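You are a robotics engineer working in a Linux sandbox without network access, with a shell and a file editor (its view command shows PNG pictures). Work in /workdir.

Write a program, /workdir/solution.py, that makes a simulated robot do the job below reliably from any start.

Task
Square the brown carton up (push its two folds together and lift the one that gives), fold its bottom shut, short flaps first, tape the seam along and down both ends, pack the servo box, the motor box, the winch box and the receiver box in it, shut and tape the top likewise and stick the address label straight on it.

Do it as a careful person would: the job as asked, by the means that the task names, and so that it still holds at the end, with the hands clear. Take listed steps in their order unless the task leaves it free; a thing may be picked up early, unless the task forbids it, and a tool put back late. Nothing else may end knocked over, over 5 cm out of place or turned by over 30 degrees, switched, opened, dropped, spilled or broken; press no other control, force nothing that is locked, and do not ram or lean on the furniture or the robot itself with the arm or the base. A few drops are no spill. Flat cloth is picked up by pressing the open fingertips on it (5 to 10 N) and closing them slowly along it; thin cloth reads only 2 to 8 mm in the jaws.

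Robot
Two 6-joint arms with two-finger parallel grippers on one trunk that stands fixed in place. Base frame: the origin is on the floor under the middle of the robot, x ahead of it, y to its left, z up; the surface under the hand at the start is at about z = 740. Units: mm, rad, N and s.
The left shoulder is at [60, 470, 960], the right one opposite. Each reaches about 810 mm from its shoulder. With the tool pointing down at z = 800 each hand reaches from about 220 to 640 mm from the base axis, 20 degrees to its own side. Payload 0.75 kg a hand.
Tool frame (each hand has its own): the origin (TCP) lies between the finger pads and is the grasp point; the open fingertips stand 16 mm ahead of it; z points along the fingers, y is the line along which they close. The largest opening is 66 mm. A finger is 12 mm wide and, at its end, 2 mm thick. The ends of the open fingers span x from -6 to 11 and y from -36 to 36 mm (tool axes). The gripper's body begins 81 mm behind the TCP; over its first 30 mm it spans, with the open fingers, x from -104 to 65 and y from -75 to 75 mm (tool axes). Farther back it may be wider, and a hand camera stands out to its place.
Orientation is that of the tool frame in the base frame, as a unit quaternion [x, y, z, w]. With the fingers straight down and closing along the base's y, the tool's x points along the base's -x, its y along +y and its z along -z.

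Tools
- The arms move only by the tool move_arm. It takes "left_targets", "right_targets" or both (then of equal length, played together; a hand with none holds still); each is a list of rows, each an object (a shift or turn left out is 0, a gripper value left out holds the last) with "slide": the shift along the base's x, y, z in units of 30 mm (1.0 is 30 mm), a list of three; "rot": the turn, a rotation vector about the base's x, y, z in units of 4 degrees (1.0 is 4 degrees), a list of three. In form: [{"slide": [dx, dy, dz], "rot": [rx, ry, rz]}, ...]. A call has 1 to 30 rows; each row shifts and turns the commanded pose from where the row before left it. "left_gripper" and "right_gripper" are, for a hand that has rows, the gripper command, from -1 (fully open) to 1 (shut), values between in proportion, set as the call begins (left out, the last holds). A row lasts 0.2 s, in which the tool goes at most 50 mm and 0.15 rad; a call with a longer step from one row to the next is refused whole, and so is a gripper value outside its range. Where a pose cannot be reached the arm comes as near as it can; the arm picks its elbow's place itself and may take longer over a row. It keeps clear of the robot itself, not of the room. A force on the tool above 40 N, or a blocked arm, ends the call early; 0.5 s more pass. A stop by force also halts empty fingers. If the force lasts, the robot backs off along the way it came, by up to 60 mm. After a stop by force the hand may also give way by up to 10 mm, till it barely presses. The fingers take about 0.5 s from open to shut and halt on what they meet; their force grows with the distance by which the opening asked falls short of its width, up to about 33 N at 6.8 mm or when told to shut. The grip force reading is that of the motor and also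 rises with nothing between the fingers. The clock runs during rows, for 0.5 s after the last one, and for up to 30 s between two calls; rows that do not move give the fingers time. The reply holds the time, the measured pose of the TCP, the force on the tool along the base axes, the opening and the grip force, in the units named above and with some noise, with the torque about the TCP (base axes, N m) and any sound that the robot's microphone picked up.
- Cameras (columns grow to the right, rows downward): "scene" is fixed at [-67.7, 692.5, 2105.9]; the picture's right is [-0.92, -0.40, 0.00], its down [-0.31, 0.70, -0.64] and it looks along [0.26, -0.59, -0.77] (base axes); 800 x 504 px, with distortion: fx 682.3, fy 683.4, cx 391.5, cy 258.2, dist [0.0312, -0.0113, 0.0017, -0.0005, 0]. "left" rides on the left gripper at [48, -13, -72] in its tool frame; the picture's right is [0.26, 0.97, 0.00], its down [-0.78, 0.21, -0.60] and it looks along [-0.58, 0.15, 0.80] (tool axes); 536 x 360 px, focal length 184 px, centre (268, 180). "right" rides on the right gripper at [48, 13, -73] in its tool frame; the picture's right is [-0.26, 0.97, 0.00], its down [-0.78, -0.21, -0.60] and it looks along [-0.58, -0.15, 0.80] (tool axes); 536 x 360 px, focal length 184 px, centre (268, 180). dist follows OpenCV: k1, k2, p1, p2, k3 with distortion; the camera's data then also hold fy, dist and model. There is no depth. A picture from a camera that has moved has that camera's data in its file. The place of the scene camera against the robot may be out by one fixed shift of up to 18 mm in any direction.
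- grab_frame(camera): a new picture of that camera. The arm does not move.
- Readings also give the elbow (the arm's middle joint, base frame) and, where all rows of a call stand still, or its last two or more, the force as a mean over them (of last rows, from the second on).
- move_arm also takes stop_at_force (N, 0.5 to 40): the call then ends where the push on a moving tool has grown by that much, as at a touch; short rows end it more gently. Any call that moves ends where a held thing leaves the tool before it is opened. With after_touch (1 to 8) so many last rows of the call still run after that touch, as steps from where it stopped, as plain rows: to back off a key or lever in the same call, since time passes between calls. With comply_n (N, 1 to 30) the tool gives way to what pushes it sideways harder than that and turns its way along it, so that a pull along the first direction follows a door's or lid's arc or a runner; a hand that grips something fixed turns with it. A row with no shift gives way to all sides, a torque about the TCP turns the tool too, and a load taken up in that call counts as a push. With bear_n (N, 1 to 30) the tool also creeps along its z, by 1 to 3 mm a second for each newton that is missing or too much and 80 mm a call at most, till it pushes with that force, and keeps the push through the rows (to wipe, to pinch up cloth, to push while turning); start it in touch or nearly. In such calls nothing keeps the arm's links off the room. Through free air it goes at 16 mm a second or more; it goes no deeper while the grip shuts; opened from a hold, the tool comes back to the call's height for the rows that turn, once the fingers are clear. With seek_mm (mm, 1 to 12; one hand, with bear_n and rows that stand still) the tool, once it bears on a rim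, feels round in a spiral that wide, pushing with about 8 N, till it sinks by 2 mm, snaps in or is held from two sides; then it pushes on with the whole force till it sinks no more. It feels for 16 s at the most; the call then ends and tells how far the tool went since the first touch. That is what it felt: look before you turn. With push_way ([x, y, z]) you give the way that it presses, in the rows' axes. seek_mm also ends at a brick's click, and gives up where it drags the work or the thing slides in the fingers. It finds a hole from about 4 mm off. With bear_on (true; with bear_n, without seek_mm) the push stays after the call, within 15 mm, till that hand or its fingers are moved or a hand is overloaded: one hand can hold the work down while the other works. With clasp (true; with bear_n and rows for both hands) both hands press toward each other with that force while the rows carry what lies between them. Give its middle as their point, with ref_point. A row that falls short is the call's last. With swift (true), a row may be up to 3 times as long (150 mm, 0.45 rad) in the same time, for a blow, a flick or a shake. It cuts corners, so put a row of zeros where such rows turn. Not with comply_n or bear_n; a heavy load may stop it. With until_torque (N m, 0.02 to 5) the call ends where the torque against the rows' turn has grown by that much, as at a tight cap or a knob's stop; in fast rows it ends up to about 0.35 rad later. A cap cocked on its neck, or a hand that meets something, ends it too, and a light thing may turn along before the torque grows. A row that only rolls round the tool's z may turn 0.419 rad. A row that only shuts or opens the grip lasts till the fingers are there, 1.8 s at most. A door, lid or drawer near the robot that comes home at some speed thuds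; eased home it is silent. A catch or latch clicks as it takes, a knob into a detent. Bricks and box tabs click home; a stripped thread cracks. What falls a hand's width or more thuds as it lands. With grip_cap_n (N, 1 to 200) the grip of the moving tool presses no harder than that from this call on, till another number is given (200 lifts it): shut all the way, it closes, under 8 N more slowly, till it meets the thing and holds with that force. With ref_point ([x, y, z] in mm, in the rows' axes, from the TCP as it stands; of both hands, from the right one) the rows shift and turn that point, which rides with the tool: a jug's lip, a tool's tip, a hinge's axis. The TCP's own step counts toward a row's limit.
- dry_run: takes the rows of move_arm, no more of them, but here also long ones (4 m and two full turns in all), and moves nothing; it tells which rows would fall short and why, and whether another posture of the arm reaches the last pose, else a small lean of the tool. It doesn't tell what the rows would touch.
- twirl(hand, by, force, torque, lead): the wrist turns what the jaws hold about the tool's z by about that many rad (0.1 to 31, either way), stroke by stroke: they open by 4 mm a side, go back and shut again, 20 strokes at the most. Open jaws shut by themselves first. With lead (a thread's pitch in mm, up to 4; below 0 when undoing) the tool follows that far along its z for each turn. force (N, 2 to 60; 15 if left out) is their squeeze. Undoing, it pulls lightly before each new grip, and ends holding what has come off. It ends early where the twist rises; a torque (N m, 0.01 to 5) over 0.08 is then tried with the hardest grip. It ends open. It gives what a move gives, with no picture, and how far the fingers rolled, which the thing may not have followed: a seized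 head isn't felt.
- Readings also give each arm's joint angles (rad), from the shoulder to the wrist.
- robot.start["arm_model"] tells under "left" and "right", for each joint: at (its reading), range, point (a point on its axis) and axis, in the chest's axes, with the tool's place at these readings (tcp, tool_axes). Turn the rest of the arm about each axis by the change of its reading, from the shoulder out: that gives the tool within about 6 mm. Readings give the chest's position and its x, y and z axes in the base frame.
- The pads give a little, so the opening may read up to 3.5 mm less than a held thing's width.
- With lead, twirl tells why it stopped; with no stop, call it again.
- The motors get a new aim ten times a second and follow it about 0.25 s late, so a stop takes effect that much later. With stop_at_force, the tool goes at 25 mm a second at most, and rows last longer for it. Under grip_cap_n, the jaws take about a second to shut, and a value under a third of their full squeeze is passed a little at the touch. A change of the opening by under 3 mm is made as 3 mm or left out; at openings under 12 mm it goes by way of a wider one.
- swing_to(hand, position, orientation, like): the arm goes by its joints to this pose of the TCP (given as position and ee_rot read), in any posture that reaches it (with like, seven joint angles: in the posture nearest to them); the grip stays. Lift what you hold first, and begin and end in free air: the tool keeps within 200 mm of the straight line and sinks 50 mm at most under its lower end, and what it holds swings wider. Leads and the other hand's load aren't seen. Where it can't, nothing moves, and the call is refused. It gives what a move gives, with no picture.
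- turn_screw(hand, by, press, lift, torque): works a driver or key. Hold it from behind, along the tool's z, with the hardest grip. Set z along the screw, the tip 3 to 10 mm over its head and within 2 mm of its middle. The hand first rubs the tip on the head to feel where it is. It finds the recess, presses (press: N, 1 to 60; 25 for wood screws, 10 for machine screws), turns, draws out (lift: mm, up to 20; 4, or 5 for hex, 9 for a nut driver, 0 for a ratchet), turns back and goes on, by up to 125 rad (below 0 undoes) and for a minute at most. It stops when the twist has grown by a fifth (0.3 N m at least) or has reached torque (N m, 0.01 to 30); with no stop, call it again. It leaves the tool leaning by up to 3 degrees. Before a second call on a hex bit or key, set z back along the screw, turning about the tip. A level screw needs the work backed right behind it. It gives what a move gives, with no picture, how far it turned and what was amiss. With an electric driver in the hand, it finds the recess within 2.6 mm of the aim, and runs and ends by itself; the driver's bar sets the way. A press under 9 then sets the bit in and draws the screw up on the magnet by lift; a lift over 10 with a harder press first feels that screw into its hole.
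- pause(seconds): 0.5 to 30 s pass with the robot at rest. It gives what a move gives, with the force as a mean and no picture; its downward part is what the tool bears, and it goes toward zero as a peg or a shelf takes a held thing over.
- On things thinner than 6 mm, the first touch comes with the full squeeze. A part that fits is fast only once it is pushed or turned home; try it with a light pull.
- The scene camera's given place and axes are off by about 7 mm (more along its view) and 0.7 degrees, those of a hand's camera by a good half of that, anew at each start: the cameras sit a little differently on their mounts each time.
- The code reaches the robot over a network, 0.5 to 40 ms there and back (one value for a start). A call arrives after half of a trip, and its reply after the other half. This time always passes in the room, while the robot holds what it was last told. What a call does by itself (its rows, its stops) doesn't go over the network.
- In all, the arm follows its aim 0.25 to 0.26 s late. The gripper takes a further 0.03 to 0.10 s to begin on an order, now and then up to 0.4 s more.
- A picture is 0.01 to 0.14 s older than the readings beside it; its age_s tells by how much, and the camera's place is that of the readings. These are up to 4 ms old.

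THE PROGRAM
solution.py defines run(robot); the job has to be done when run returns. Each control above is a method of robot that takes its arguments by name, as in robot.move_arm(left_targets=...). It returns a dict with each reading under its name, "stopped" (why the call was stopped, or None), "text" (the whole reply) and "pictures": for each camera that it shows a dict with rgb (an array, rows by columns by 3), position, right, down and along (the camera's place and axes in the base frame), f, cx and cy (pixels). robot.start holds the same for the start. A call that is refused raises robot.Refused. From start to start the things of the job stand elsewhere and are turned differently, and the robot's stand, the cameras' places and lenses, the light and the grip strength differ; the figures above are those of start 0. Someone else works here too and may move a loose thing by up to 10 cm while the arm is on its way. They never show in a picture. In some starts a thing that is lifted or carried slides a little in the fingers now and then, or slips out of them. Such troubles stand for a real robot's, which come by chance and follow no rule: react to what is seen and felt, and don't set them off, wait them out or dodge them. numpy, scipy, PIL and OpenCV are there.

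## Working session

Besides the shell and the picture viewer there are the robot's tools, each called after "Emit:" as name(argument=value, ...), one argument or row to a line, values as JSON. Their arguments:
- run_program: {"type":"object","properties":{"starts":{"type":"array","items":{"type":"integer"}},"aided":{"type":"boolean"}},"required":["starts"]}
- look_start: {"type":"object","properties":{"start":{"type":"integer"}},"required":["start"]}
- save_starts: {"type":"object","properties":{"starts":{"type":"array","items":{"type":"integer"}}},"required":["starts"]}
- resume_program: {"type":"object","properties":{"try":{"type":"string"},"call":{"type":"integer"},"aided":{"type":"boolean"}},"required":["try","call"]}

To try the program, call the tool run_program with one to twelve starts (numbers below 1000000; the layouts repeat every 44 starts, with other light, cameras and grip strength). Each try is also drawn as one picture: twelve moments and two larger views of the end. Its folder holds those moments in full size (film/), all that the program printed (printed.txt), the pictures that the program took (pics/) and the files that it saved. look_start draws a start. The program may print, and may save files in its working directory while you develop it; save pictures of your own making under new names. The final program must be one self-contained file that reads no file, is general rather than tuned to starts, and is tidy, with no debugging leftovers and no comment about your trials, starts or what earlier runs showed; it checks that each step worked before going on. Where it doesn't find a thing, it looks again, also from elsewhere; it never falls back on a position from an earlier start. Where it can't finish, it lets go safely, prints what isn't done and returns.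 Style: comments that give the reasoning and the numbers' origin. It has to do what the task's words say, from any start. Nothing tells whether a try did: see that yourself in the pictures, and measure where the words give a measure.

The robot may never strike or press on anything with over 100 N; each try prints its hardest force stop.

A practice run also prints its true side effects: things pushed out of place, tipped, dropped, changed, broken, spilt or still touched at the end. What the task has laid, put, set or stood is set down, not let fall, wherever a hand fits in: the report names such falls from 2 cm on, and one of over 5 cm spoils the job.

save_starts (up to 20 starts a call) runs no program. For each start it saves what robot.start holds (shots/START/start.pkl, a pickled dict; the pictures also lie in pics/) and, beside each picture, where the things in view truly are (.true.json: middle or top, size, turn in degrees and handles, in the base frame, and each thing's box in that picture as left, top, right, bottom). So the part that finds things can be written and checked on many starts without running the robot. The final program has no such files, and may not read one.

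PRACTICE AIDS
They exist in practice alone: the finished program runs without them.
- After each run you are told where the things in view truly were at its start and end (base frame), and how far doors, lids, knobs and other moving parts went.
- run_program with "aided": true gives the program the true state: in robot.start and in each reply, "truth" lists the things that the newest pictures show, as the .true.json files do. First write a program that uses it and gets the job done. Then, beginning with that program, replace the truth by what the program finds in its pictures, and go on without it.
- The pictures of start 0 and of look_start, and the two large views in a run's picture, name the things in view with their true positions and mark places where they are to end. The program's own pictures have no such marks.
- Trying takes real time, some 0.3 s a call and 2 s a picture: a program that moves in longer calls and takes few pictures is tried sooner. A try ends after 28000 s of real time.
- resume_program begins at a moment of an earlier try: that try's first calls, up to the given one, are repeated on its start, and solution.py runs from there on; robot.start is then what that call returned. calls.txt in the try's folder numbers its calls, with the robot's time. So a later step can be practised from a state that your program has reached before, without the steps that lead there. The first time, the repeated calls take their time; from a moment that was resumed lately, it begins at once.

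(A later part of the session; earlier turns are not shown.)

```bash
cd /workdir && sed -n 1,400p src/p8_steps.py
```

```text
# ---------------------------------------------------------------- places for the work

TURNING_YAW = 10 * RAD       # its ends then point at the two hands
WORK_YAW = 52 * RAD          # the left hand can then hold the carton while the gun goes down either end
PACKING_YAW = 85 * RAD


def work_place(job):
    """Where the carton is shut: as near to the left arm as board and feeder allow.

    It keeps as far from the table's edge as the board does, and 30 mm from the robot's stand. The
    hand must fit beside the gun.
    """
    room, (x, y, _) = Blocks(job.room(without=GOODS)), job.home['board'].p
    x = max(x + 5, 352)
    for y in np.arange(min(y - 200, max(-140, job.home['tape gun'].p[1] + 270)), -400, -5):
        K = Carton.standing((x, y), WORK_YAW, 'bottom').rim
        outline = [(*K([u * 124, v * 87, 0])[:2], z, 0) for u in (-1, 0, 1) for v in (-1, 0, 1) for z in (TABLE + 5, TABLE + 70)]
        if room.clearance(np.array(outline)) > 22:
            return vec(x, y)
    raise Trouble('there is no free place for the carton')


def tipping_place(job):
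    """Unsquared, the carton is 300 mm long."""
    x, y = work_place(job)
    return vec(x, min(y, job.places['board'].p[1] - 290))


def turning_place(job):
    """With its ends toward the two arms, the carton keeps 40 mm from the board and leaves the hand room by the gun."""
    return vec(job.home['board'].p[0] + 40, min(job.places['board'].p[1] - 272, max(-115, job.places['tape gun'].p[1] + 300)))


def packing_place(job):
    """Side on and well to the right of the board, so that a box can be put down between the two."""
    return vec(job.home['board'].p[0] + 5, max(job.places['tape gun'].p[1] + 190, min(job.places['board'].p[1] - 370, -200)))


# ---------------------------------------------------------------- squaring the carton up

def under_fold(angle, lead, below):
    """A finger's place (y, z) under the right fold, which turns about the front wall's edge."""
    return -LONG / 2 + lead - WIDE * np.cos(angle * RAD), WIDE * np.sin(angle * RAD) - below


def stand_at_folds(job, plans, places, enough):
    """Brings a hand to each fold, at the best of these places along them.

    The left fingertips stand on the table, or the carton would slip under them.
    """
    both = max(possible(plans, places), key=lambda both: min(enough, both[0].room, both[1].room))
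    stop, path = job.confirm('carton', *map(job.enter, both))
    job.body.move({job.left: stop[1:], job.right: path[1:2]}, step=10)
    job.body.move({job.left: stop[1:], job.right: path[1:2]})
    return job.touch(job.left), path


@patient
def crack_carton(job, force, skew):
    """Pushes the flat carton's folds together and lifts the right one till the walls have given.

    The push opens it only by the 3 mm that its line lies above the lower creases. So the fingers
    stand upright, where they meet both layers, and rock through that.
    """
    body, left, right = job.body, job.left, job.right
    C = job.carton.pose
    way = C.R[:, 1]
    body.hands({left: 0, right: 0})
    # Angle of the walls, lean of the tool and push in N.
    steps = ((1.2, -2, force), (7, 6, force), (16, 8, 0.6 * force), (29, 8, 6), (42, 8, 2))

    def plans(x):
        stops = [[placed(TIP, R, C([x, y, z])) for y, z in ((132, 35), (130, 5))]
                 for R in leans((-60, -75, -90), (12, 18, 24), (0, 150, 180, 210), C.R)]
        pushes = [[placed(TIP, C.R @ rx((across + skew) * RAD) @ ry(along * RAD) @ DOWN @ rz(roll),
                          C([np.clip(x, -34, 34), y, z]))
                   for across, (y, z) in [(-2, (-304, 30)), (-2, (-303, 5))]
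                   + [(across, under_fold(a, 4, 1.5 + a / 6)) for a, across, _ in steps]]
                  for along in (0, -15, 15) for roll in (0, np.pi)]
        return job.plan(left, stops), job.plan(right, pushes)

    stop, path = stand_at_folds(job, plans, (-34, 0, -64, 34), 8)
    lift = Z * (job.touch(right).p[2] - path[1].p[2] + 5)
    # The left arm is not led: stretched out, it would read its own friction as a force of 25 N.
    body.move({left: [left.braced(stop, -way * s[2], standing=True) for s in steps],
               right: [right.braced(pose.shifted(lift), way * s[2]) for pose, s in zip(path[2:], steps)]},
              press=body.arms, unled=[left], step=4)
    body.move({left: [stop], right: [path[4].shifted(-way * 4), path[1].shifted(Z * 12), path[0].shifted(Z * 40)]}, step=9)
    retreat(body, left, -90 * stop.R[:, 2])
    job.carton = job.carton.sheared(8 * RAD)


@patient
def open_carton(job):
    """Lifts the right fold of the cracked carton up and over, well past square."""
    body, left, right = job.body, job.left, job.right
    C, shear = job.carton.pose, job.carton.shear / RAD
    body.hands({left: 0, right: OPEN})
    first = under_fold(shear, -16, min(10, 3 * shear - 4))
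    rise = [under_fold(a, 14, min(14, a)) for a in np.linspace(shear, 70, 7)]
    # Creases spring back to 0.4 of their largest fold. On the way over, the carton is slid to the
    # right, to keep its left wall off the goods.
    over = [under_fold(a, slid - CARD / np.sin(a * RAD) + 18 / np.tan(a * RAD), below)
            for a, slid, below in ((83, 10, 14), (95, 8, 15), (108, 5, 16), (134, -35, 20),
                                   (120, -35, 18), (105, -35, 16), (92, -35, 12), (90, -36, 2))]
    risen = Carton(C, 82 * RAD).blocks()

    def plans(x):
        stops = [[placed(TIP, R, C([x, y, z])) for y, z in ((134, 35), (130, 7))]
                 for R in leans((-75, -90, -105), (30, 35, 42), (30, 120, 150, 180, 210), C.R)]
        pushes = [[placed(TIP - Y * OPEN / 2 * np.sign(R[1, 1]), R, C([np.clip(x, -34, 34), y, z]))
                   for y, z in [np.add(first, (-3, 35)), first] + rise + over]
                  for R in (C.R @ rx(20 * RAD) @ ry(along * RAD) @ DOWN @ rz(roll)
                            for along in (0, -15, 15) for roll in (0, np.pi))]
        return job.plan(left, stops, job.room() + risen), job.plan(right, pushes)

    stop, path = stand_at_folds(job, plans, (-34, 0, 34, -64, 64, -74), 10)
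    body.push(right, path[2:10], step=6)
    # The other finger now presses on top, so that the table's friction can take the left hand's place.
    job.bear(right, 14)
    retreat(body, left, -50 * stop.R[:, 2], C.R @ vec(0, 120, 130))
    body.push(right, path[10:12], step=7, bear_n=10, push_way=[0, 0, -1])
    body.push(right, path[12:13], step=7)
    body.push(right, path[13:15], step=7)
    body.push(right, path[15:], step=3)
    retreat(body, right, C.R @ vec(0, -12, 12), Z * 60)
    job.carton = job.carton.sheared(77 * RAD).moved(Pose(-52 * C.R[:, 1]))


def tumbled(carton, edge, away, place, yaw, steps):
    """The carton as it tips `away` over an edge on the table, while it is dragged to a place and yaw.

    A step is the angle that it has tipped by and the part of the drag that is done.
    """
    def moved(angle, part, shift):
        R = rz(part * carton.swing_to(yaw)) @ turn(np.cross(Z, away) * angle * RAD)
        return carton.moved(placed(edge, R, edge + part * shift))

    shift = np.r_[place - moved(90, 1, 0).middle[:2], 0]
    return [moved(angle, part, shift) for angle, part in steps]


def pinch_flaps(job, *arms):
    """A flap between the shut jaws reads 2 mm."""
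    job.body.hands({arm: 0 for arm in arms})
    if min(arm.width for arm in arms) < 1:
        raise Trouble('a flap is not in the jaws')


def leave_flaps(job, *arms):
    job.body.hands({arm: 50 for arm in arms})
    for arm in arms:
        retreat(job.body, arm, -70 * arm.pose.R[:, 2])


@patient
def tip_up(job, end, place, yaw):
    """Takes the lying carton by the upper flap of that end, and stands it on the other end."""
    body, right = job.body, job.right
    carton = job.carton
    away = carton.pose.R[:, 0] * (1 if end == 'bottom' else -1)
    low = Pose(vec(*carton.middle[:2], TABLE), frame(Z, x=away))
    edge = low([HIGH / 2 + (FLAP if end == 'bottom' else CARD), 0, 0])
    way = tumbled(carton, edge, low.R[:, 0], place, yaw, ((25, 0.05), (35, 0.3), (50, 0.75), (65, 1), (78, 1), (90, 1)))
    # The flap is taken in line with the carton's weight. It is bent up, as the hand cannot lie level.
    crease = low @ Pose((-HIGH / 2, 0, WIDE * np.sin(carton.shear) + CARD / 2))
    paths = []
    for R in leans((0, 15, 30, 45, -15, -30), [90], (90, 270)):
        grip = Pose((-60, 0, 0), R)
        first = crease @ Pose(R=ry(27 * RAD)) @ grip
        paths.append([(first @ Pose((0, 0, -50))).shifted(-Z * 14), first.shifted(-Z * 14), first]
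                     + [step.pose @ carton.pose.inv() @ crease @ grip for step in way])
    body.hands({right: 60})
    path, = job.confirm('carton', job.reach(right, paths))
    body.go(right, path[1], step=10, within=2)
    body.go(right, path[2], step=4, grips={right: 0}, rest=2)
    pinch_flaps(job, right)
    job.carton = Carton.standing(place, way[-1].yaw, end, job.carton.shear, carton.folds)
    body.carry(right, path[3:], step=12)
    leave_flaps(job, right)


def sliding(carton, place, yaw, shear):
    """The standing carton on its way to a place, yaw and shear."""
    middle, shift = carton.middle, np.r_[place - carton.middle[:2], 0]
    return [carton.sheared(carton.shear + t * (shear - carton.shear))
            .moved(placed(middle, rz(t * carton.swing_to(yaw)), middle + t * shift)) for t in (0, 0.33, 0.67, 1)]


def flap_paths(way, flap, spot, skews, bends=(0,)):
    """A hand's ways on to a spot of an upright flap, which it then bends outward, and on with the cartons of `way`."""
    paths = []
    for bent, skew, face in product(bends, skews, (Z, -Z)):
        grip = Pose((*spot, 0), frame(rz(skew * RAD) @ -X, y=face))
        poses = [carton.folded({flap: -bent * RAD}).plate(flap) @ grip for carton in way]
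        over = Pose(way[0].plate(flap)(grip.p), poses[0].R)
        paths.append([over @ Pose((0, 0, spot[0] - FLAP - 32)), over] + poses)
    return paths


@patient
def square_up(job, place, yaw):
    """Each hand pinches a flap next to a blunt corner; they draw the carton square, and to its place.

    Only the table's friction keeps it square, so it must not slide again till the short flaps are in.
    """
    body, way = job.body, sliding(job.carton, place, yaw, 91 * RAD)
    short, _, _, long = job.carton.upper_flaps
    body.hands({job.left: OPEN, job.right: 50})
    # The left hand cannot reach that far upright.
    right, left = job.confirm('carton', job.reach(job.right, flap_paths(way, long, (50, 82), (0, -15, 15))),
                              job.reach(job.left, flap_paths(way, short, (48, -46), (0, -12, 12), (22, 33, 44))))
    body.go(job.right, right[1], step=12, within=2.5)
    body.go(job.left, left[1], step=12, within=3)
    body.move({job.left: left[2:3], job.right: right[2:3]}, step=7, grips=dict.fromkeys(body.arms, 0), rest=2)
    pinch_flaps(job, *body.arms)
    job.carton = way[-1].folded({short: -10 * RAD})
    body.move({job.left: left[3:], job.right: right[3:]}, step=6)
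    body.move({job.left: left[-1:], job.right: right[-1:]})
    leave_flaps(job, *body.arms)


@patient
def shift_carton(job, place, yaw):
    """Slides the open, standing carton to a place, by a flap."""
    carton, right = job.carton, job.right
    way = sliding(carton, place, yaw, carton.shear)
    job.body.hands({right: 44})
    path, = job.confirm('carton', job.reach(right, [path for flap in carton.upper_flaps if carton.fold(flap) < 35
                                                    for path in flap_paths(way, flap, (60, 0), (0, -20, 20, -40, 40))]))
    job.body.go(right, path[1], step=12, within=2)
    pinch_flaps(job, right)
    job.carton = way[-1]
    job.body.carry(right, path[3:], step=12)
    leave_flaps(job, right)


# ---------------------------------------------------------------- folding an end shut

def on_short(side, angle, reach, along, off=3.0):
    """A point `off` outside a short flap that is folded by `angle`, in the rim's frame."""
    c, s = np.cos(angle * RAD), np.sin(angle * RAD)
    return vec(side * (LONG / 2 - reach * s + off * c), along, -CARD + reach * c + off * s)


def on_long(side, angle, reach, along, off=3.0):
    c, s = np.cos(angle * RAD), np.sin(angle * RAD)
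    return vec(along, side * (WIDE / 2 - reach * s + off * c), reach * c + off * s)


FOLDS = (0, 15, 30, 45, 60, 75, 91)
SPRUNG = 52 * RAD      # a long flap that is let go, with the short ones pressing up under it


@patient
def fold_shorts(job):
    """Pushes the short flaps against each other, and leaves the right jaws as a wedge between their edges.

    Every flap springs back when let go, and the carton slides at a touch. So each push has a
    counter-push, and each flap is held till the next one lies on it.
    """
    body, left, right = job.body, job.left, job.right
    K, shorts = job.carton.rim, job.carton.upper_flaps[:2]
    body.hands({left: 0, right: OPEN})
    # The line is as far from the first long flap as the hand's camera allows.
    line, paths = -9, []
    for tilt in (0, 15, 25):
        def pose(angle, point, finger):
            R = K.R @ rx(tilt * max(0, 1 - angle / 60) * RAD) @ frame(-Z, x=-Y)
            return placed(TIP + Y * finger, R, K(point))
        paths.append([pose(0, on_short(1, 0, r, line, 30), -34) for r in (110, 68)]
                     + [pose(a, on_short(1, a, 68 + a / 15, line), -34) for a in FOLDS]
                     + [pose(90, (x, line, z), 0) for x, z in ((3, -6), (0, -15), (0, -23))])
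    pushes = [[placed(TIP, R, K(on_short(-1, 0, 64, line, 45)))] + [placed(TIP, R, K(on_short(-1, a, 64 - a / 7, line))) for a in FOLDS]
              for R in leans((0, -12, -25), (45, 55, 65, 72), (0, 90, 180, 270), K.R)]
    wedge, push = job.confirm('carton', job.reach(right, paths), job.reach(left, pushes, job.room() + job.carton.blocks(shorts)))
    body.go(right, wedge[1], step=12, within=2)
    body.move({left: push[1:], right: wedge[2:-3]}, step=7)
    body.go(right, *wedge[-3:], step=5)
    retreat(body, left, K.R @ vec(-15, 0, 20), K.R @ vec(-90, 0, 40), step=14)
    job.carton = job.carton.folded({flap: np.pi / 2 for flap in shorts})


@patient
def fold_first_long(job):
    """The upper left finger folds the long flap on its side and stays on it; the lower one backs the wall."""
    body, left, right = job.body, job.left, job.right
    K, flap = job.carton.rim, job.carton.upper_flaps[2]
    paths = []
    for x, R in product((-50, -65), leans((-90, -75, -60), (35, 45), (90, 270), K.R)):
        across = R[:, 1] * np.sign(R[2, 1]) * OPEN
        last = -across @ K.R[:, 1] - CARD
        # The finger slides down the flap as it folds it, so that its friction holds the carton back.
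        points = [on_long(1, 0, 66, x, 40)] + [on_long(1, a, np.interp(a, (0, 52, 91), (70, last + 5, last)), x)
                                               for a in (0, 17, 35, 52, 64, 77, 91)]
        paths.append([placed(TIP, R, K(point) - across / 2) for point in points])
    body.hands({left: OPEN})
    push, = job.confirm('carton', job.reach(left, paths, job.room() + job.carton.blocks([flap])))
    for pose in push[1:5]:
        body.go(left, pose, step=7)
    # Half folded, the long flap already lies over the short ones' corners and holds them.
    if right.pose.p[2] < K.p[2] + 20:
        body.go(right, right.pose.shifted(Z * 140), step=15, grips={right: 56})
    body.push(left, push[5:], step=7)
    job.bear(left, 14)
    job.carton = job.carton.folded(dict.fromkeys(job.carton.upper_flaps[:3], np.pi / 2))


@patient
def fold_second_long(job):
    """The right hand folds the last flap, in line with the left finger at the wall, or the carton would turn."""
    body, left, right = job.body, job.left, job.right
    K, (first, flap) = job.carton.rim, job.carton.upper_flaps[2:]
    x = max(-50, K.local(left.pose(TIP))[0])
    body.hands({right: 0})
    paths = [[placed(TIP, R, K(on_long(-1, 0, 70, x, 35)))] + [placed(TIP, R, K(on_long(-1, a, 70 - a / 9, x))) for a in FOLDS]
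             for R in leans((90, 105, 120), (30, 42), (0, 90, 180, 270), K.R)]
    path, = job.confirm('carton', job.reach(right, paths, job.room() + job.carton.blocks([flap])))
    body.push(right, path[1:5], step=7)
    body.push(right, path[5:], step=7)
    job.bear(right, 10)
    retreat(body, left, K.R @ vec(0, 12, 30), K.R @ vec(0, 50, 50), step=12)
    job.carton = job.carton.folded({flap: np.pi / 2, first: np.pi / 2 if job.carton.up in job.taped else SPRUNG})


@patient
def hold_seam(job):
    """One left finger folds the first long flap down again; the other lands on the second one."""
    body, left, right = job.body, job.left, job.right
    K, flap = job.carton.rim, job.carton.upper_flaps[2]
    paths = []
    for R in leans((0, -12, -24), (35, 45, 55, 65), (0, 180), K.R):
        across = R[:, 1] * np.sign(R[:, 1] @ K.R[:, 1]) * 62
        x = -97 + across @ K.R[:, 0]
        paths.append([placed(TIP, R, K(on_long(1, a, 56, x, 5)) - across / 2) for a in (20, 40, 56, 72, 90)])
    body.hands({left: 60})
    hold, = job.confirm('carton', job.reach(left, paths, job.room() + job.carton.blocks([flap])))
    body.push(left, hold[1:], step=7)
    job.bear(left, 16)
    if right.pose.p[2] < K.p[2] + 40:
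        retreat(body, right, Z * 30, K.R @ vec(30, -30, 80))
    job.carton = job.carton.folded({flap: np.pi / 2})


def fold_shut(job):
    """Short flaps first, then the long ones; the left hand stays on the seam."""
    def check(free, *least):
        job.find('carton', [free])
        if any(job.carton.fold(flap) < angle for flap, angle in zip(job.carton.upper_flaps, least)):
            raise Trouble('a flap has not stayed down')

    folds = [job.carton.fold(flap) for flap in job.carton.upper_flaps]
    if folds[2] < 35:
        fold_shorts(job)
        check(job.left, 70, 70)
    if min(folds[2:]) < 80:
        fold_first_long(job)
        check(job.right, 60, 60, 75)
        fold_second_long(job)
        check(job.left, 60, 60, 35, 75)
    hold_seam(job)
    check(job.right, 60, 60, 80, 80)


# ---------------------------------------------------------------- taping

ROLLER = vec(141.5, -50.5, 0)
GUN_BALLS = np.array([(x, -18, 0, 22) for x in (-135, -100, -65, -30)]
                     + [(40, 7, 0, 58), (100, -40, 0, 30), (135, -45, 0, 28)], float)
# It is held at the root of its handle, next to its weight, where it does not swivel in the jaws.
GUN_GRIP = Pose((-45, -18.5, -2), DOWN @ rz(np.pi))


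def within_roll(arm, grip):
    """The wrist's roll has a gap just where the gun's grip falls; a thing that is taken askew turns into line."""
    grips = [Pose(grip.p, rz(askew * RAD) @ grip.R) for askew in (0, 4, -4, 8, -8, 12, -12)]
    return next((g for g in grips if arm.postures(g) and arm.postures(g.shifted(Z * 70))), grip)


@patient
def take_gun(job):
    body, right = job.body, job.right
    grip = within_roll(right, job.pose('tape gun') @ GUN_GRIP)
    body.hands({right: OPEN})
    (_, grip), = job.confirm('tape gun', job.reach(right, [[grip.shifted(Z * 60), grip]], job.carton.blocks(), []))
    body.go(right, grip, step=10, within=2, grips={right: 50})
    if not 17 < body.grip(right, 0) < 26:
        raise Trouble('the tape gun is not in the jaws')
    job.origin['tape gun'] = job.home['tape gun']
    job.take('tape gun', right, GUN_BALLS, GUN_GRIP.inv())
    body.carry(right, [grip.shifted(Z * 30)], step=6)
    body.carry(right, [grip.shifted(Z * 110)], step=15)
    job.find('tape gun', [], 3)


def put_back(job, name):
    """Sets what a hand holds down where it was taken."""
    arm, pose = job.held[name]
```

```bash
cd /workdir && sed -n 400,740p src/p8_steps.py; cat src/p9_run.py
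```

```text
    arm, pose = job.held[name]
    grip = within_roll(arm, job.origin[name] @ pose.inv())
    travel(job.body, arm, grip.shifted(Z * 70), job.everything(), margin=15, within=2)
    job.body.carry(arm, [grip.shifted(Z * 8)], step=12)
    job.body.push(arm, [grip.shifted(-Z * 4)], step=3)
    job.body.grip(arm, min(OPEN, arm.width + 30))
    job.leave(name, grip @ pose)
    job.body.go(arm, grip.shifted(Z * 90), step=15)


def run_tape(job):
    """One strip: up the right end, along the seam and down the left end.

    The gun twists in the jaws like a spring. Held aslant to the card, it evens out the roller's push.
    """
    body, left, right = job.body, job.left, job.right
    end, top = LONG / 2 + CARD + 12, 14.5      # where the roller's middle is when it touches

    def gun(angle, x, z):
        """The tool's pose with the roller at (x, z) and the gun pointing `angle` down from the seam."""
        K = job.carton.rim
        return placed(ROLLER, K.R @ ry(angle * RAD) @ rx(np.pi / 2), K([x, 0, z])) @ job.held['tape gun'][1].inv()

    def roll(way, force, *path, step=7):
        body.push(right, path, step=step, bear_n=force, push_way=(job.carton.rim.R @ way).tolist())

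    def free(*path):
        """Off the card; the push has left the arm's aim off, so each pose is reached before the next."""
        right.lag = np.zeros(6)
        for pose in path:
            body.carry(right, [pose], step=7, within=3)

    job.reach(right, [[gun(130, end + 45, -66), gun(130, end + 28, -66)]],
              beyond=[gun(130, end, top), gun(86, 100, top), gun(86, -end, top), gun(30, -end, -60)])
    body.carry(right, [gun(130, end + 3, -66)], step=10)
    job.taped.add(job.carton.up)
    roll(-X, 4, *[gun(130, end, -66)] * 4, gun(130, end, 4), step=5)
    free(gun(120, end + 3, top + 4), gun(86, end - 18, top + 3))
    roll(-Z, 5, *[gun(86, end - 18, top)] * 4, gun(86, -20, top))

    # The tape now holds the flaps. The left hand makes way, and holds the carton beside the seam.
    K = job.carton.rim
    body.go(left, left.pose.shifted(Z * 60), step=15)
    pin_down(job, K, ((-70, 62), (-50, 62)), leans((-60, -75, -90), (45, 55, 65), (0, 90, 180, 270), K.R))
    roll(-Z, 5, gun(86, 14 - end, top))
    free(gun(70, 8 - end, top + 4), gun(45, -end - 4, top), gun(30, -end - 3, -2))
    roll(X, 3, *[gun(30, -end, -2)] * 4, gun(30, -end, -41), step=5)
    # Tipped forward, the gun brings its blade on to the tape.
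    for a in (44, 52, 58, 64):
        roll(X, 3, gun(a, -end, -41), step=5)
    free(gun(55, -end - 25, -41), gun(55, -end - 40, 40))
    body.carry(right, [gun(75, -end - 40, 110)], step=15)
    retreat(body, left, Z * 70)


def pin_down(job, top, spots, axes=None):
    """The left fingertips press on one of these spots of a level face, and stay there."""
    job.body.hands({job.left: 0})
    paths = [[placed(TIP, R, top([x, y, z])) for z in (35, 7)] for x, y in spots
             for R in axes or leans((-55, -80, -105), (40, 52, 64), (0, 180, 90, 270))]
    job.body.go(job.left, job.reach(job.left, paths, job.everything(), []).path[1], step=8, within=2)
    job.bear(job.left, 20)


def tape_holds(job):
    """Each hand looks along the seam from beyond its end."""
    views = job.glance('carton')
    K = job.carton.rim
    for arm in job.body.arms:
        inward = K.yaw / RAD + 180 * (arm is job.right)
        views.append(job.look(arm, K([-arm.side * 90, 0, -10]), (inward - 20, inward, inward + 20), (35, 45, 55), (200, 260)))
    job.track('carton', views)
    return True


def shut_and_tape(job):
    fold_shut(job)
    for attempt in range(3):
        try:
            take_gun(job)
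            break
        except Trouble:
            if attempt == 2:
                raise
            let_go(job, job.right)
    run_tape(job)
    put_back(job, 'tape gun')


# ---------------------------------------------------------------- turning the carton over

@patient
def slide_shut(job, place, yaw):
    """Both open hands clasp the shut carton's ends and take it along the table."""
    body = job.body
    line = job.carton.rim @ Pose((0, 0, -26))
    end = Pose(vec(*place, line.p[2]), rz(yaw - np.pi / 2))
    way = [line.toward(end, t) for t in (0, 0.33, 0.67, 1)]
    body.hands({arm: OPEN for arm in body.arms})
    plans = []
    for arm in body.arms:
        side, options = -arm.side, []
        for face, tilt, aslant in product((1, -1), (80, 70, 60, 50), (0, 18)):
            R = rx(side * aslant * RAD) @ ry(-side * tilt * RAD) @ frame(-side * X, y=face * Y)
            tool = placed(TIP, R, (side * (LONG / 2 + 10), 0, 0))
            off = tool.shifted(X * side * 14)
            options.append([way[0] @ off @ Pose((0, 0, -35)), way[0] @ off] + [step @ tool for step in way] + [end @ off])
        plans.append(job.reach(arm, options))
    paths = dict(zip(body.arms, job.confirm('carton', *plans)))
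    body.move({arm: path[1:3] for arm, path in paths.items()}, step=8)
    if body.move({arm: path[2:3] * 8 + path[3:-1] for arm, path in paths.items()}, step=12, press=body.arms, clasp=True, bear_n=3):
        raise Trouble('the hands were stopped while they held the carton')
    job.carton = job.carton.moved(end @ line.inv())
    for arm in body.arms:
        arm.lag = np.zeros(6)
    body.move({arm: path[-1:] for arm, path in paths.items()}, step=6)
    for arm in body.arms:
        retreat(body, arm, -60 * arm.pose.R[:, 2])


@patient
def lay_down(job, place):
    """Takes the near flap that the carton stands on by its right end, and lays the carton on its far wall.

    No other part of the shut carton fits the jaws. The inner finger pushes the short flap aside
    and wedges between the two, so the carton is pinned down while it goes in and comes out.
    """
    body, left, right = job.body, job.left, job.right
    carton = job.carton
    K = carton.rim
    edge = vec(*K([0, WIDE / 2 + CARD / 2, 0])[:2], TABLE)
    paths = []
    for yaw, tilt in product((5, -5, 15), (24, 30)):
        way = tumbled(carton, edge, K.R[:, 1], place, yaw * RAD, ((5, 0.05), (20, 0.25), (45, 0.6), (70, 0.9), (90, 1)))
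        grip = Pose(vec(*K([LONG / 2 - 8, -WIDE / 2, 0])[:2], TABLE + 42), K.R @ ry(-tilt * RAD) @ frame(-X, x=-Z))
        held = [step.pose @ carton.pose.inv() @ grip for step in way]
        paths.append([grip @ Pose((0, 0, -60)), grip @ Pose((0, 0, -40)), grip] + held + [held[-1] @ Pose((0, 0, -60))])
    body.hands({right: 34})
    plan = job.reach(right, paths)
    path, = job.confirm('carton', plan)
    pin_down(job, job.carton.rim, [(-85, -62)])
    body.go(right, path[1], step=10, within=2)
    body.go(right, path[2], step=4, within=3)
    pinch_flaps(job, right)
    retreat(body, left, Z * 40, vec(-20, 150, 90))
    body.carry(right, path[3:-1], step=10)
    job.carton = job.carton.moved(path[-2] @ path[2].inv())
    pin_down(job, Pose(job.carton.middle + Z * (WIDE + CARD) / 2, rz(job.carton.yaw)), [(-25, 85)])
    body.grip(right, 16)
    body.go(right, path[-1], step=6)
    retreat(body, left, Z * 40, vec(-20, 190, 110))


# ---------------------------------------------------------------- packing

def height(box):
    return 2 * np.abs(box.pose.R[2]) @ box.half


def box_grips(box, slants):
    """Tool poses on a box, in its own frame. A slant leans the fingers toward the camera, about the jaws' line."""
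    up = np.argmax(np.abs(box.pose.R[2]))
    point = box.pose.p + Z * max(box.half[up] - 14, 20 - box.half[up])
    return [box.pose.inv() @ Pose(point, frame(-Z, y=way * box.pose.R[:, k]) @ ry(slant * RAD))
            for k in range(3) if k != up and box.half[k] < 27 for way in (1, -1) for slant in slants]


def from_above(pose):
    return [pose.shifted(Z * 55), pose]


def free_slot(job):
    """The top of the lower of two stacks, in the rim's frame. The hand fits in only along the carton's middle line."""
    slots = [vec(54, 0, CARD - HIGH), vec(-54, 0, CARD - HIGH)]
    for name in job.packed:
        x, _, z = job.carton.rim.local(job.pose(name).p) + Z * height(job.block(name)) / 2
        if z > slots[int(x < 0)][2]:
            slots[int(x < 0)] = vec(np.sign(x) * np.clip(abs(x), 44, 64), 0, z)
    return min(slots, key=lambda slot: round(slot[2]))


def into_carton(job, box, grip):
    """The ways in which the hand can bring a box to its slot: along its fingers, with its back toward the middle."""
    K, slot, hand = job.carton.rim, free_slot(job), box.pose @ grip
    under = Pose(box.pose.p - Z * height(box) / 2, frame(Z, y=hand.R[:, 1]))
    ends = [K @ Pose(slot, rz(flip)) @ under.inv() @ hand for flip in (0, np.pi)]
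    return [[end.shifted(Z * 205 - K.R[:, 0] * slot[0] * 0.7), end] for end in ends]


def ease(plans):
    """How comfortable plans are, in mm of clearance; a nearly stretched arm counts as tight."""
    return min(min(plan.room, 3 + min(map(plan.arm.slack, plan.path)) / 8) for plan in plans)


def packing_plans(job, name, box):
    """The right hand's way to a box and from there into the carton."""
    others = job.room(without=[name]) + job.carton.blocks()

    def plans(grip):
        return (job.plan(job.right, [from_above(box.pose @ grip)], others, []),
                job.plan(job.right, into_carton(job, box, grip), job.everything(), [], enough=8))

    return max(possible(plans, box_grips(box, (8, 15, 22, -24, -32))), key=ease)


def relay_plans(job, name):
    """The left hand's way to a box and from there to a spot where the right hand can take it."""
    box, board = job.block(name), job.block('board')
    others = job.room(without=[name]) + job.carton.blocks()
    long = box.pose.R[:, np.argmax(box.half * (np.abs(box.pose.R[2]) < 0.5))]
    R = rz(np.arctan(long[0] / long[1])) @ box.pose.R

    def plans(y):
        spot = vec(job.home['board'].p[0] - 60, y, TABLE)
        outside = np.max(np.abs(board.pose.local(spot)[:2]) - board.half[:2])
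        there = Block(Pose(spot + Z * (height(box) / 2 + height(board) * (outside < 0)), R), 2 * box.half)
        if -25 < outside < 45 or any(np.linalg.norm((job.pose(n).p - spot)[:2]) < 85 for n in GOODS if n != name):
            raise Trouble('there is no free spot for the %s' % name)
        onward = ease(packing_plans(job, name, there))
        both = max(possible(lambda grip: [job.plan(job.left, [from_above(b.pose @ grip)], others, []) for b in (box, there)],
                            box_grips(box, (0, 18, 32, -18, -32, -45))), key=ease)
        return min(onward, ease(both)) - abs(y) / 200, both

    return max(possible(plans, np.arange(-125, 101, 25)), key=lambda found: found[0])[1]


def carry_box(job, name, take, put):
    """Picks a box up and sets it down, along two planned paths."""
    body, arm, box = job.body, take.arm, job.block(name)
    width = 2 * np.abs(take.path[1].R[:, 1] @ box.pose.R) @ box.half
    (above, grip), = job.confirm(name, job.enter(take))
    body.go(arm, grip, step=10, within=2)
    if not width - 6 < body.grip(arm, width - 7) < width + 3:
        raise Trouble('the %s is not in the jaws' % name)
    job.origin[name] = job.pose(name)
    job.take(name, arm, np.array([[0, 0, 0, np.linalg.norm(box.half) - 6]]), take.path[1].inv() @ box.pose)
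    body.carry(arm, [above], step=10)
    job.enter(put)
    above, end = job.confirm('carton', put)[0] if arm is job.right else put.path
    job.track(name, job.glance(name), 3)
    body.carry(arm, [end.toward(above, 0.5)], step=12)
    body.carry(arm, [end.shifted(Z * 6)], step=10)
    job.touch(arm)
    job.leave(name)
    body.grip(arm, width + 14)
    arm.lag = np.zeros(6)
    body.go(arm, end.toward(above, 0.5), above, step=12)


@patient
def pack_box(job, name):
    """What the right hand cannot reach with ease, the left one first brings nearer."""
    job.body.hands({arm: OPEN for arm in job.body.arms})
    try:
        plans = packing_plans(job, name, job.block(name))
    except Trouble:
        plans = None
    if plans and ease(plans) > (0 if name in job.origin else 3.5):
        carry_box(job, name, *plans)
    else:
        carry_box(job, name, *relay_plans(job, name))
        retreat(job.body, job.left, vec(-20, 170, 130))


# ---------------------------------------------------------------- the label

LABEL = SIZES['label'][0]
BITE = 14.0      # how far the fingertips reach over the label's end


def label_hand(grip, near, slope):
    """The tool's pose when the label's near third, which is stiff in the jaws, slopes down from the frame `near`."""
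    return near @ Pose(R=ry(slope * RAD)) @ Pose((BITE, 0, 0)) @ grip


def label_place(job):
    """The middle of the left top flap, along the seam."""
    return job.carton.rim @ Pose((0, WIDE / 4, CARD))


def laying(job, grip):
    """The way down. The far end lands first and then stays where it is."""
    third, slope, poses = LABEL / 3, 32, []
    for droop, above in ((46, 25), (46, 0), (30, 0), (15, 0), (0, 0)):
        c, s = 2 * np.cos(droop * RAD) + np.cos(slope * RAD), 2 * np.sin(droop * RAD) + np.sin(slope * RAD)
        poses.append(label_hand(grip, label_place(job) @ Pose((LABEL / 2 - third * c, 0, third * s + above)), slope))
    return poses


@patient
def take_label(job):
    """Pinches the end that stands out of the feeder, and draws the label off."""
    body, left = job.body, job.left
    near = job.pose('feeder') @ Pose((-LABEL / 2, 0, 0))

    def plans(grip):
        low, shut = (label_hand(grip, near @ Pose((x, 0, z)), 25) for x, z in ((1, 6), (3, 16)))
        take = [low.shifted(-near.R[:, 0] * 40), low, shut, shut.shifted(near.R @ vec(-100, 0, 70))]
        return job.plan(left, [take], job.everything(), []), job.plan(left, [laying(job, grip)]), grip

    grips = [placed(TIP, R, (0, 0, 0)) for R in leans((0, -15, -30), [90], (90, 270))]
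    take, _, grip = max(possible(plans, grips), key=lambda found: ease(found[:2]))
    body.hands({left: 22})
    path, = job.confirm('feeder', job.enter(take))
    body.go(left, path[1], step=6, within=1.5)
    body.go(left, path[2], step=3, grips={left: 0}, rest=3)
    left.load = np.column_stack([grip.local([(x, y, -x / 4) for x in (5, 45, 85) for y in (-30, 0, 30)]), [11] * 9])
    body.go(left, path[3], step=6)
    return grip


@patient
def stick_label(job, grip):
    """The right fingertips stick the label's far end down, the left hand lets go, and the rest is pressed on."""
    body, left, right = job.body, job.left, job.right
    path, = job.confirm('carton', job.reach(left, [laying(job, grip)]))
    K = label_place(job)
    job.look(right, K([0, 0, 40]), (110, 140, 170), (25, 45), (200, 260))
    body.go(left, path[1], step=5, within=1.5)
    body.go(left, *path[2:], step=4, within=1.5)
    left.load = None
    body.hands({right: 0})
    press = job.reach(right, [[placed(TIP, R, K([38, 0, z])) for z in (35, 5)]
                              for R in leans((40, 70, 100), (0, 15, 30), (0, 90, 180, 270))]).path[1]
    body.go(right, press, step=8, within=2)
    job.bear(right, 8)
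    body.go(left, path[-1].shifted(Z * 5), step=2, grips={left: 13}, rest=3)
    body.go(left, path[-1].shifted(K.R @ vec(-30, 0, 9)), step=4)
    retreat(body, left, K.R @ vec(-30, 0, 60), vec(0, 120, 60))
    for x in (-38, -76):
        spot = press.shifted(K.R[:, 0] * x)
        right.lag = np.zeros(6)
        body.go(right, right.pose.shifted(Z * 30), spot.shifted(Z * 25), spot, step=8, within=2)
        job.bear(right, 8)
    retreat(body, right, Z * 120)
    job.packed['label'] = job.carton.pose.inv() @ K

# ---------------------------------------------------------------- the whole job

def let_go(job, arm):
    """Frees a hand after a step that went wrong, and takes it back the way that its fingers point."""
    body, name = job.body, next((name for name, (holder, _) in job.held.items() if holder is arm), None)
    arm.lag = np.zeros(6)
    if name and arm.width < max(10, arm.asked + 1.5):
        pose = job.pose(name)
        job.leave(name, Pose((*pose.p[:2], job.origin[name].p[2]), job.origin[name].R))
    if name in job.held:
        retreat(body, arm, Z * 120)
        put_back(job, name)
    elif Blocks(job.everything()).clearance(arm.balls()) < 40:
        if arm.width > arm.asked + 0.7:
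            body.grip(arm, min(OPEN, arm.width + 20))
        retreat(body, arm, -55 * arm.pose.R[:, 2], Z * 70)


def pursue(job, next_step):
    """Does the step that the state of things calls for, and looks again, till there is none."""
    tried = Counter()
    while True:
        step, *args = next_step(job, tried) or [None]
        if not step:
            return
        if tried[step] == 6:
            raise Trouble('one of its steps fails again and again')
        tried[step] += 1
        try:
            step(job, *args)
        except Trouble as trouble:
            print('Once more, as %s.' % trouble)
            for arm in (job.right, job.left):
                let_go(job, arm)


def seen_carton(job):
    job.find('carton', (job.right, job.left))
    return job.carton


def opening(job, tried):
    carton = seen_carton(job)
    if carton.shear < 6 * RAD:
        return (crack_carton, *((21, 0), (24, 0), (24, -3), (27, 3))[tried[crack_carton] % 4])
    if not carton.up:
        return (open_carton,) if carton.shear < 40 * RAD else (tip_up, 'bottom', tipping_place(job), TURNING_YAW)


def shutting(job, tried):
    carton, place = seen_carton(job), work_place(job)
    if carton.up in job.taped:
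        return None if tape_holds(job) else (shut_and_tape,)
    slack = 1 + (tried[shift_carton] + tried[square_up]) / 3
    if max(map(carton.fold, carton.upper_flaps[2:])) < 35:
        if not carton.near(place, WORK_YAW, *np.multiply((14, 4) if job.taped else (60, 25), slack)):
            return shift_carton, place, WORK_YAW
        if not job.taped and (abs(carton.shear / RAD - 91) > 3.5 or not carton.near(place, WORK_YAW, 14 * slack, 4 * slack)):
            return square_up, place, WORK_YAW
    return (shut_and_tape,)


def turning_over(job, tried):
    carton, place = seen_carton(job), turning_place(job)
    if carton.up == 'bottom':
        return (lay_down, place + (15, 0)) if carton.near(place, TURNING_YAW, 30, 10) else (slide_shut, place, TURNING_YAW)
    if not carton.up:
        return tip_up, 'top', packing_place(job), PACKING_YAW
    if not carton.near(packing_place(job), PACKING_YAW, 25, 10):
        return shift_carton, packing_place(job), PACKING_YAW


def packing(name):
    def next_step(job, tried):
        job.find(name, (job.right, job.left))
        if np.all(np.abs(job.carton.rim.local(job.pose(name).p)[:2]) < (LONG / 2, WIDE / 2)):
            job.packed[name] = job.carton.pose.inv() @ job.places.pop(name)
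        else:
            return pack_box, name
    return next_step


def label_carton(job):
    stick_label(job, take_label(job))


def labelling(job, tried):
    if 'label' not in job.packed:
        seen_carton(job)
        return (label_carton,)
    K = label_place(job)
    job.track('label', [job.look(job.right, K.p, (60, 100, 140), (10, 30), (220, 280))] + job.glance('label'))


STAGES = ([('open the carton', opening), ('square it up, shut and tape its bottom', shutting), ('turn it over', turning_over)]
          + [('pack the ' + name, packing(name)) for name in GOODS]
          + [('shut and tape its top', shutting), ('stick the label on', labelling)])


def park(job):
    for arm in (job.right, job.left):
        travel(job.body, arm, PARKED[arm.hand], job.everything(), step=45)
```

```bash
cd /workdir && cat src/lib.py; cat mk.sh; cat solution.py
```

```text
# development loader and harness: all parts in one namespace
import glob as _g, os as _o, pickle, time, sys, re as _re, copy as _copy, traceback
SRC=_o.environ.get('SRC','/workdir/src')
for _f in sorted(_g.glob(SRC+'/p[0-9]*.py')):
    exec(compile(open(_f).read(), _f, 'exec'), globals())
np.set_printoptions(precision=1, suppress=True, linewidth=170)
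def I(v): return str(np.round(v).astype(int).tolist()).replace(' ','')
def load(f): return pickle.load(open(f,'rb'))
def loads(f):
    with open(f,'rb') as h:
        while True:
            try: yield pickle.load(h)
            except EOFError: return
_print=print
TR={}; FRESH={}; LOG=[None]
def log(*a):
    if LOG[0]: print(*a,file=LOG[0],flush=True)
    else: print(*a,flush=True)
class Spy:
    """counts calls, keeps the truth, logs odd lines"""
    def __init__(s,robot,n=0): s.r=robot; s.n=n; s.start=robot.start; s.Refused=robot.Refused; s.t=0; s.see(robot.start)
    def see(s,r):
        new={t['name']:t for t in r.get('truth',[])}; FRESH.update(new); TR.update(new); s.t=r.get('time_s',s.t)
    def __getattr__(s,k):
        def f(**a):
            s.n+=1; s.args=a
            if k!='grab_frame' and s.looked: FRESH.clear()
            s.looked=k=='grab_frame'; r=getattr(s.r,k)(**a); s.see(r)
            if k!='grab_frame':
                for l in r.get('text','').split('\n'):
                    if l.startswith('stopped'): l=l[:95]+' L%s R%s'%(I(r['left_wrist_force']),I(r['right_wrist_force']))
                    if l.strip() and not l.startswith(('left','right','chest','time_s','stops so far')): log(f'   >>{s.n}',l[:200])
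            else:
                for p in r['pictures'].values(): p['call']=s.n
            return r
        return f
    looked=False
TNAME={'board':'goods board','feeder':'address label','label':'address label','tape gun':'red tape gun'}
def tfit(T):
    W={n.split()[2]:t for n,t in T.items() if n.endswith('wall')}
    th=[t['now'] if w!='back' else 180-t['now'] for w,t in W.items()]
    if not th: return None
    th=th[0]*RAD
    folds={(w,e):TR.get(f'brown carton {w} {e} flap',{'now':0})['now']*RAD for w in WALLS for e in ('top','bottom')}
    pl=Carton(Pose(),th,folds).plates(); A=[];B=[]
    for n,t in T.items():
        k=n.split()[2:]
        if n=='brown carton': key='front'
        elif n.endswith('wall'): key=k[0]
        elif n.endswith('flap'): key=(k[0],k[1])
        else: continue
        p,l,h=pl[key]; A.append(p([h/2,0,0])); B.append(t['centre'])
    A=np.array(A);B=np.array(B,float)
    if th<10*RAD and 'brown carton' in TR: return Carton(tpose(TR['brown carton'],740),th,folds)
    if len(A)<4: return None
    R=Rot.align_vectors(B-B.mean(0),A-A.mean(0))[0].as_matrix()
    return Carton(Pose(B.mean(0)-R@A.mean(0),R),th,folds)
def tpose(t,z=None):
    c=np.array(t['centre'],float)
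    if z is not None: c[2]=z
    return Pose(c,rz((t['yaw']+90*('gun' not in t['name']))*RAD))
def cs(c): return f"{(c.up or 'l')[0]}{I(c.middle)} y{c.yaw/RAD:.0f} W{c.shear/RAD:.0f} "+' '.join(f'{k[0][0]}{k[1][0]}{v/RAD:.0f}' for k,v in c.folds.items() if abs(v)>4*RAD and not(c.up and k[1]!=c.up and v>1.3))
def state(job,name):
    if name=='carton':
        c=job.carton; t=tfit(FRESH); s=cs(c)
        if t:
            s+=f' | err{I(c.middle-t.middle-job.gauge)} y{-c.swing_to(t.yaw)/RAD:.0f} W{(c.shear-t.shear)/RAD:.0f} '+' '.join(f'{k[0][0]}{k[1][0]}={v/RAD:.0f}' for k,v in t.folds.items() if abs(v-c.folds.get(k,0))>7*RAD and f'brown carton {k[0]} {k[1]} flap' in FRESH)
            if t.up!=c.up or max(np.abs(t.pose.R[2]))<.998: s+=' TILT'+str(t.pose.R[2].round(2))
        return s
    p=job.pose(name); s=f'{I(p.p)} y{p.yaw/RAD:.0f}'; t=FRESH.get(TNAME.get(name,name))
    if name in job.held: h=job.held[name][1]; s+=f' held{I(h.p)}'+(I(turn_of(h.R@GUN_GRIP.R)/RAD) if 'gun' in name else '')
    if t: s+=f" | err{I(p.p-t['centre']-job.gauge)} y{((p.yaw-tpose(t).yaw)/RAD+90)%180-90:.0f}"
    return s
def unlean(R):
    z=R[:,2]; az=np.arctan2(z[1],z[0])/RAD; t=np.arccos(np.clip(-z[2],-1,1))/RAD; M=lean(az,t,0).T@R
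    return round(az),round(t),round(np.arctan2(M[1,0],M[0,0])/RAD)
def frozen(job):
    b=job.body; r,rep=b.robot,b.reply; b.robot=b.reply=None; d=pickle.dumps(job); b.robot,b.reply=r,rep; return d
REC=[None]; PEEK=set(); PEEK_CAMS=['scene']; PEEK_ROWS=[30]
def record(*a):
    if REC[0]: pickle.dump(a,REC[0]); REC[0].flush()
def wrap(owner,name,make):
    if owner: setattr(owner,name,make(getattr(owner,name)))
    else: globals()[name]=make(globals()[name])
Job.gauge=np.zeros(3)
def instrument():
    def view(f):
        def g(eyes,name,pic,arms):
            v=f(eyes,name,pic,arms); v.call=pic.get('call'); v.name=name
            record('shot',v.call,name,dict(pic,rgb=cv2.imencode('.png',pic['rgb'])[1]),arms,dict(FRESH)); return v
        return g
    wrap(Eyes,'view',view)
    def seeing(tag):
        def make(f):
            def g(job,name,views,*a):
                record(tag,job.body.robot.n,name,[v.call for v in views],a,frozen(job),dict(FRESH)); t=time.process_time(); m=f(job,name,views,*a)
                log(f"  {job.body.robot.n} {tag} {name.split()[-1 if 'gun' in name else 0]} {''.join(v.name[0] for v in views)} {m.shown:.0f}/{m.part*100:.0f}%/{m.doubt:.1f}{'' if m.sure else '!'}",state(job,name),*[f'{time.process_time()-t:.0f}s']*(tag=='hunt')); return m
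            return g
        return make
    wrap(Job,'track',seeing('track')); wrap(Job,'hunt',seeing('hunt'))
    def enter(f):
        def g(job,p):
            if p.room<6 or min(map(p.arm.slack,p.path))<15: log('    ',p.arm.hand,'room',round(p.room),unlean(p.path[0].R),'slack',round(min(map(p.arm.slack,p.path))),'q5',round(p.posture[4],1))
            return f(job,p)
        return g
    wrap(Job,'enter',enter)
    def take(f):
        def g(b,reply):
            pre=[(a.q.copy(),a.lag.copy()) for a in b.arms] if hasattr(b.left,'q') else None; f(b,reply); r=b.robot
            if pre and hasattr(r,'args'):
                record('call',r.n,r.args,{k:v for k,v in reply.items() if k not in('pictures','truth')},{a.hand:(*p,a.q.copy(),a.goal,a.pose,a.follow(a.goal,a.joints)-a.offset) for a,p in zip(b.arms,pre)},[(x.name,x.lineno) for x in traceback.extract_stack() if 'p8_' in x.filename])
                if PEEK and any(x.name in PEEK for x in traceback.extract_stack()) and not any(x.name in('travel','look') for x in traceback.extract_stack()):
                    n=r.n; FRESH.clear()
                    for c in PEEK_CAMS: b.job.eyes.view(*b.job.eyes.shoot(c))
                    t=tfit(FRESH)
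                    if t: log(f'     peek {n}',cs(t),'TILT'+str(t.pose.R[2].round(2)) if max(np.abs(t.pose.R[2]))<.999 else '')
        return g
    wrap(Body,'take',take)
    def step(n):
        def make(f):
            def g(job,*a):
                r=job.body.robot; log(f'{r.n} t{r.t:.0f} {n}',*[x if isinstance(x,(str,int)) else I(x) if isinstance(x,np.ndarray) else '' for x in a]); record('ck',r.n,n,frozen(job),dict(TR))
                globals()['ROWS']=PEEK_ROWS[0] if n in PEEK else 30
                try: return f(job,*a)
                except Trouble as e:
                    if not hasattr(e,'told'): e.told=1; log(f'  !!{r.n} {n}:',repr(e),'line',[x.lineno for x in traceback.extract_tb(e.__traceback__) if 'p8_' in x.filename])
                    raise
            return g
        return make
    for n in 'crack_carton open_carton tip_up square_up shift_carton fold_shorts fold_first_long fold_second_long hold_seam take_gun run_tape put_back tape_holds slide_shut lay_down pack_box take_label stick_label'.split(): wrap(None,n,step(n))
def rundir(run): return (_g.glob(f'/workdir/runs/{run}')+_g.glob(f'/workdir/runs/{run.replace("/","_start")}')+_g.glob(f'/workdir/runs/{run}_*'))[0]
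class Rec:
    '''a run's records, for work offline'''
    def __init__(s,run):
        s.all=list(loads(rundir(run)+'/rec.pkl')); s.shots={r[1]:r for r in s.all if r[0]=='shot'}; s.seen=[r for r in s.all if r[0] in('track','hunt')]
    def shot(s,n):
        _,_,name,pic,arms,_=s.shots[n]; return name,dict(pic,rgb=cv2.imdecode(pic['rgb'],1)),arms
    def at(s,n,k=0):
        '''job, name, views of the k-th track/hunt record at call n'''
        r=[r for r in s.seen if r[1]==n][k]; job=pickle.loads(r[5]); FRESH.clear(); FRESH.update(r[6])
        for m,x in s.shots.items():
            if m<=n: TR.update(x[5])
        return job,r[2],s.views(job,r[3])
    def views(s,job,calls):
        vs=[job.eyes.view(*s.shot(c)) for c in calls]
        for v,c in zip(vs,calls): v.call=c; v.name=s.shots[c][2]
        return vs
def restore(robot,run,n):
    ck=[r for r in loads(rundir(run)+'/rec.pkl') if r[0]=='ck' and r[1]==n][0]
    job=pickle.loads(ck[3]); TR.update(ck[4]); job.body.robot=Spy(robot,n); return job
def drive(robot,first=0,last=99,resume=None,before=None):
    globals()['print']=lambda *a,**k:_print(*a,**{'file':LOG[0],**k})
    LOG[0]=open('log.txt','w'); REC[0]=open('rec.pkl','wb'); instrument(); t0=time.time()
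    try:
        if resume: job=restore(robot,*resume)
        else:
            job=Job(Spy(robot)); job.begin(); t=TR.get('brown carton')
            if t: job.gauge=(job.carton.pose.p-t['centre'])*(1,1,0)
            log('gauge',I(job.gauge),*[n.split()[0][:2]+state(job,n).replace(' ','') for n in job.places])
        job.body.job=job
        if before: before(job)
        for k,(what,nxt) in list(enumerate(STAGES))[first:last]:
            record('ck',job.body.robot.n,what,frozen(job),dict(TR)); log(f'== {job.body.robot.n} stage {k} {what}'); pursue(job,nxt)
        park(job); end='DONE'
    except Exception as e:
        end='FAILED '+repr(e)[:80]; log(traceback.format_exc(limit=-4) if not isinstance(e,Trouble) else '')
    log(end,f'{(time.time()-t0)/60:.0f} min cpu {time.process_time():.0f}'); _print(end)
exec(compile(open('/workdir/src/dv.py').read(),'dv','exec'),globals())
# mk.sh first,last starts... : the mock on two cores, only what is odd
st=$1; shift; f(){ ST=$st python mock.py "$@" 2>&1 | awk '/^[0-9]+ t[0-9]+ /{step=$3; next} /^ *[0-9]+ (track|hunt)|^Once/{next} {gsub(/  +/," "); sub(/!![0-9]+ [a-z_]+:/,"!!"); l=(/DONE|FAILED/ ? $0 : "   " step ":" $0); if(l!=p) print l; p=l}'; }
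h=$(($#/2)); f "${@:1:h}" > /tmp/a & f "${@:h+1}" > /tmp/b; wait; cat /tmp/a /tmp/b | cut -c1-130
import sys; sys.path.insert(0,'/workdir/src')
from lib import *
def run(robot):
    PEEK.update(['tip_up','square_up','fold_first_long'])
    drive(robot,0,2)
```

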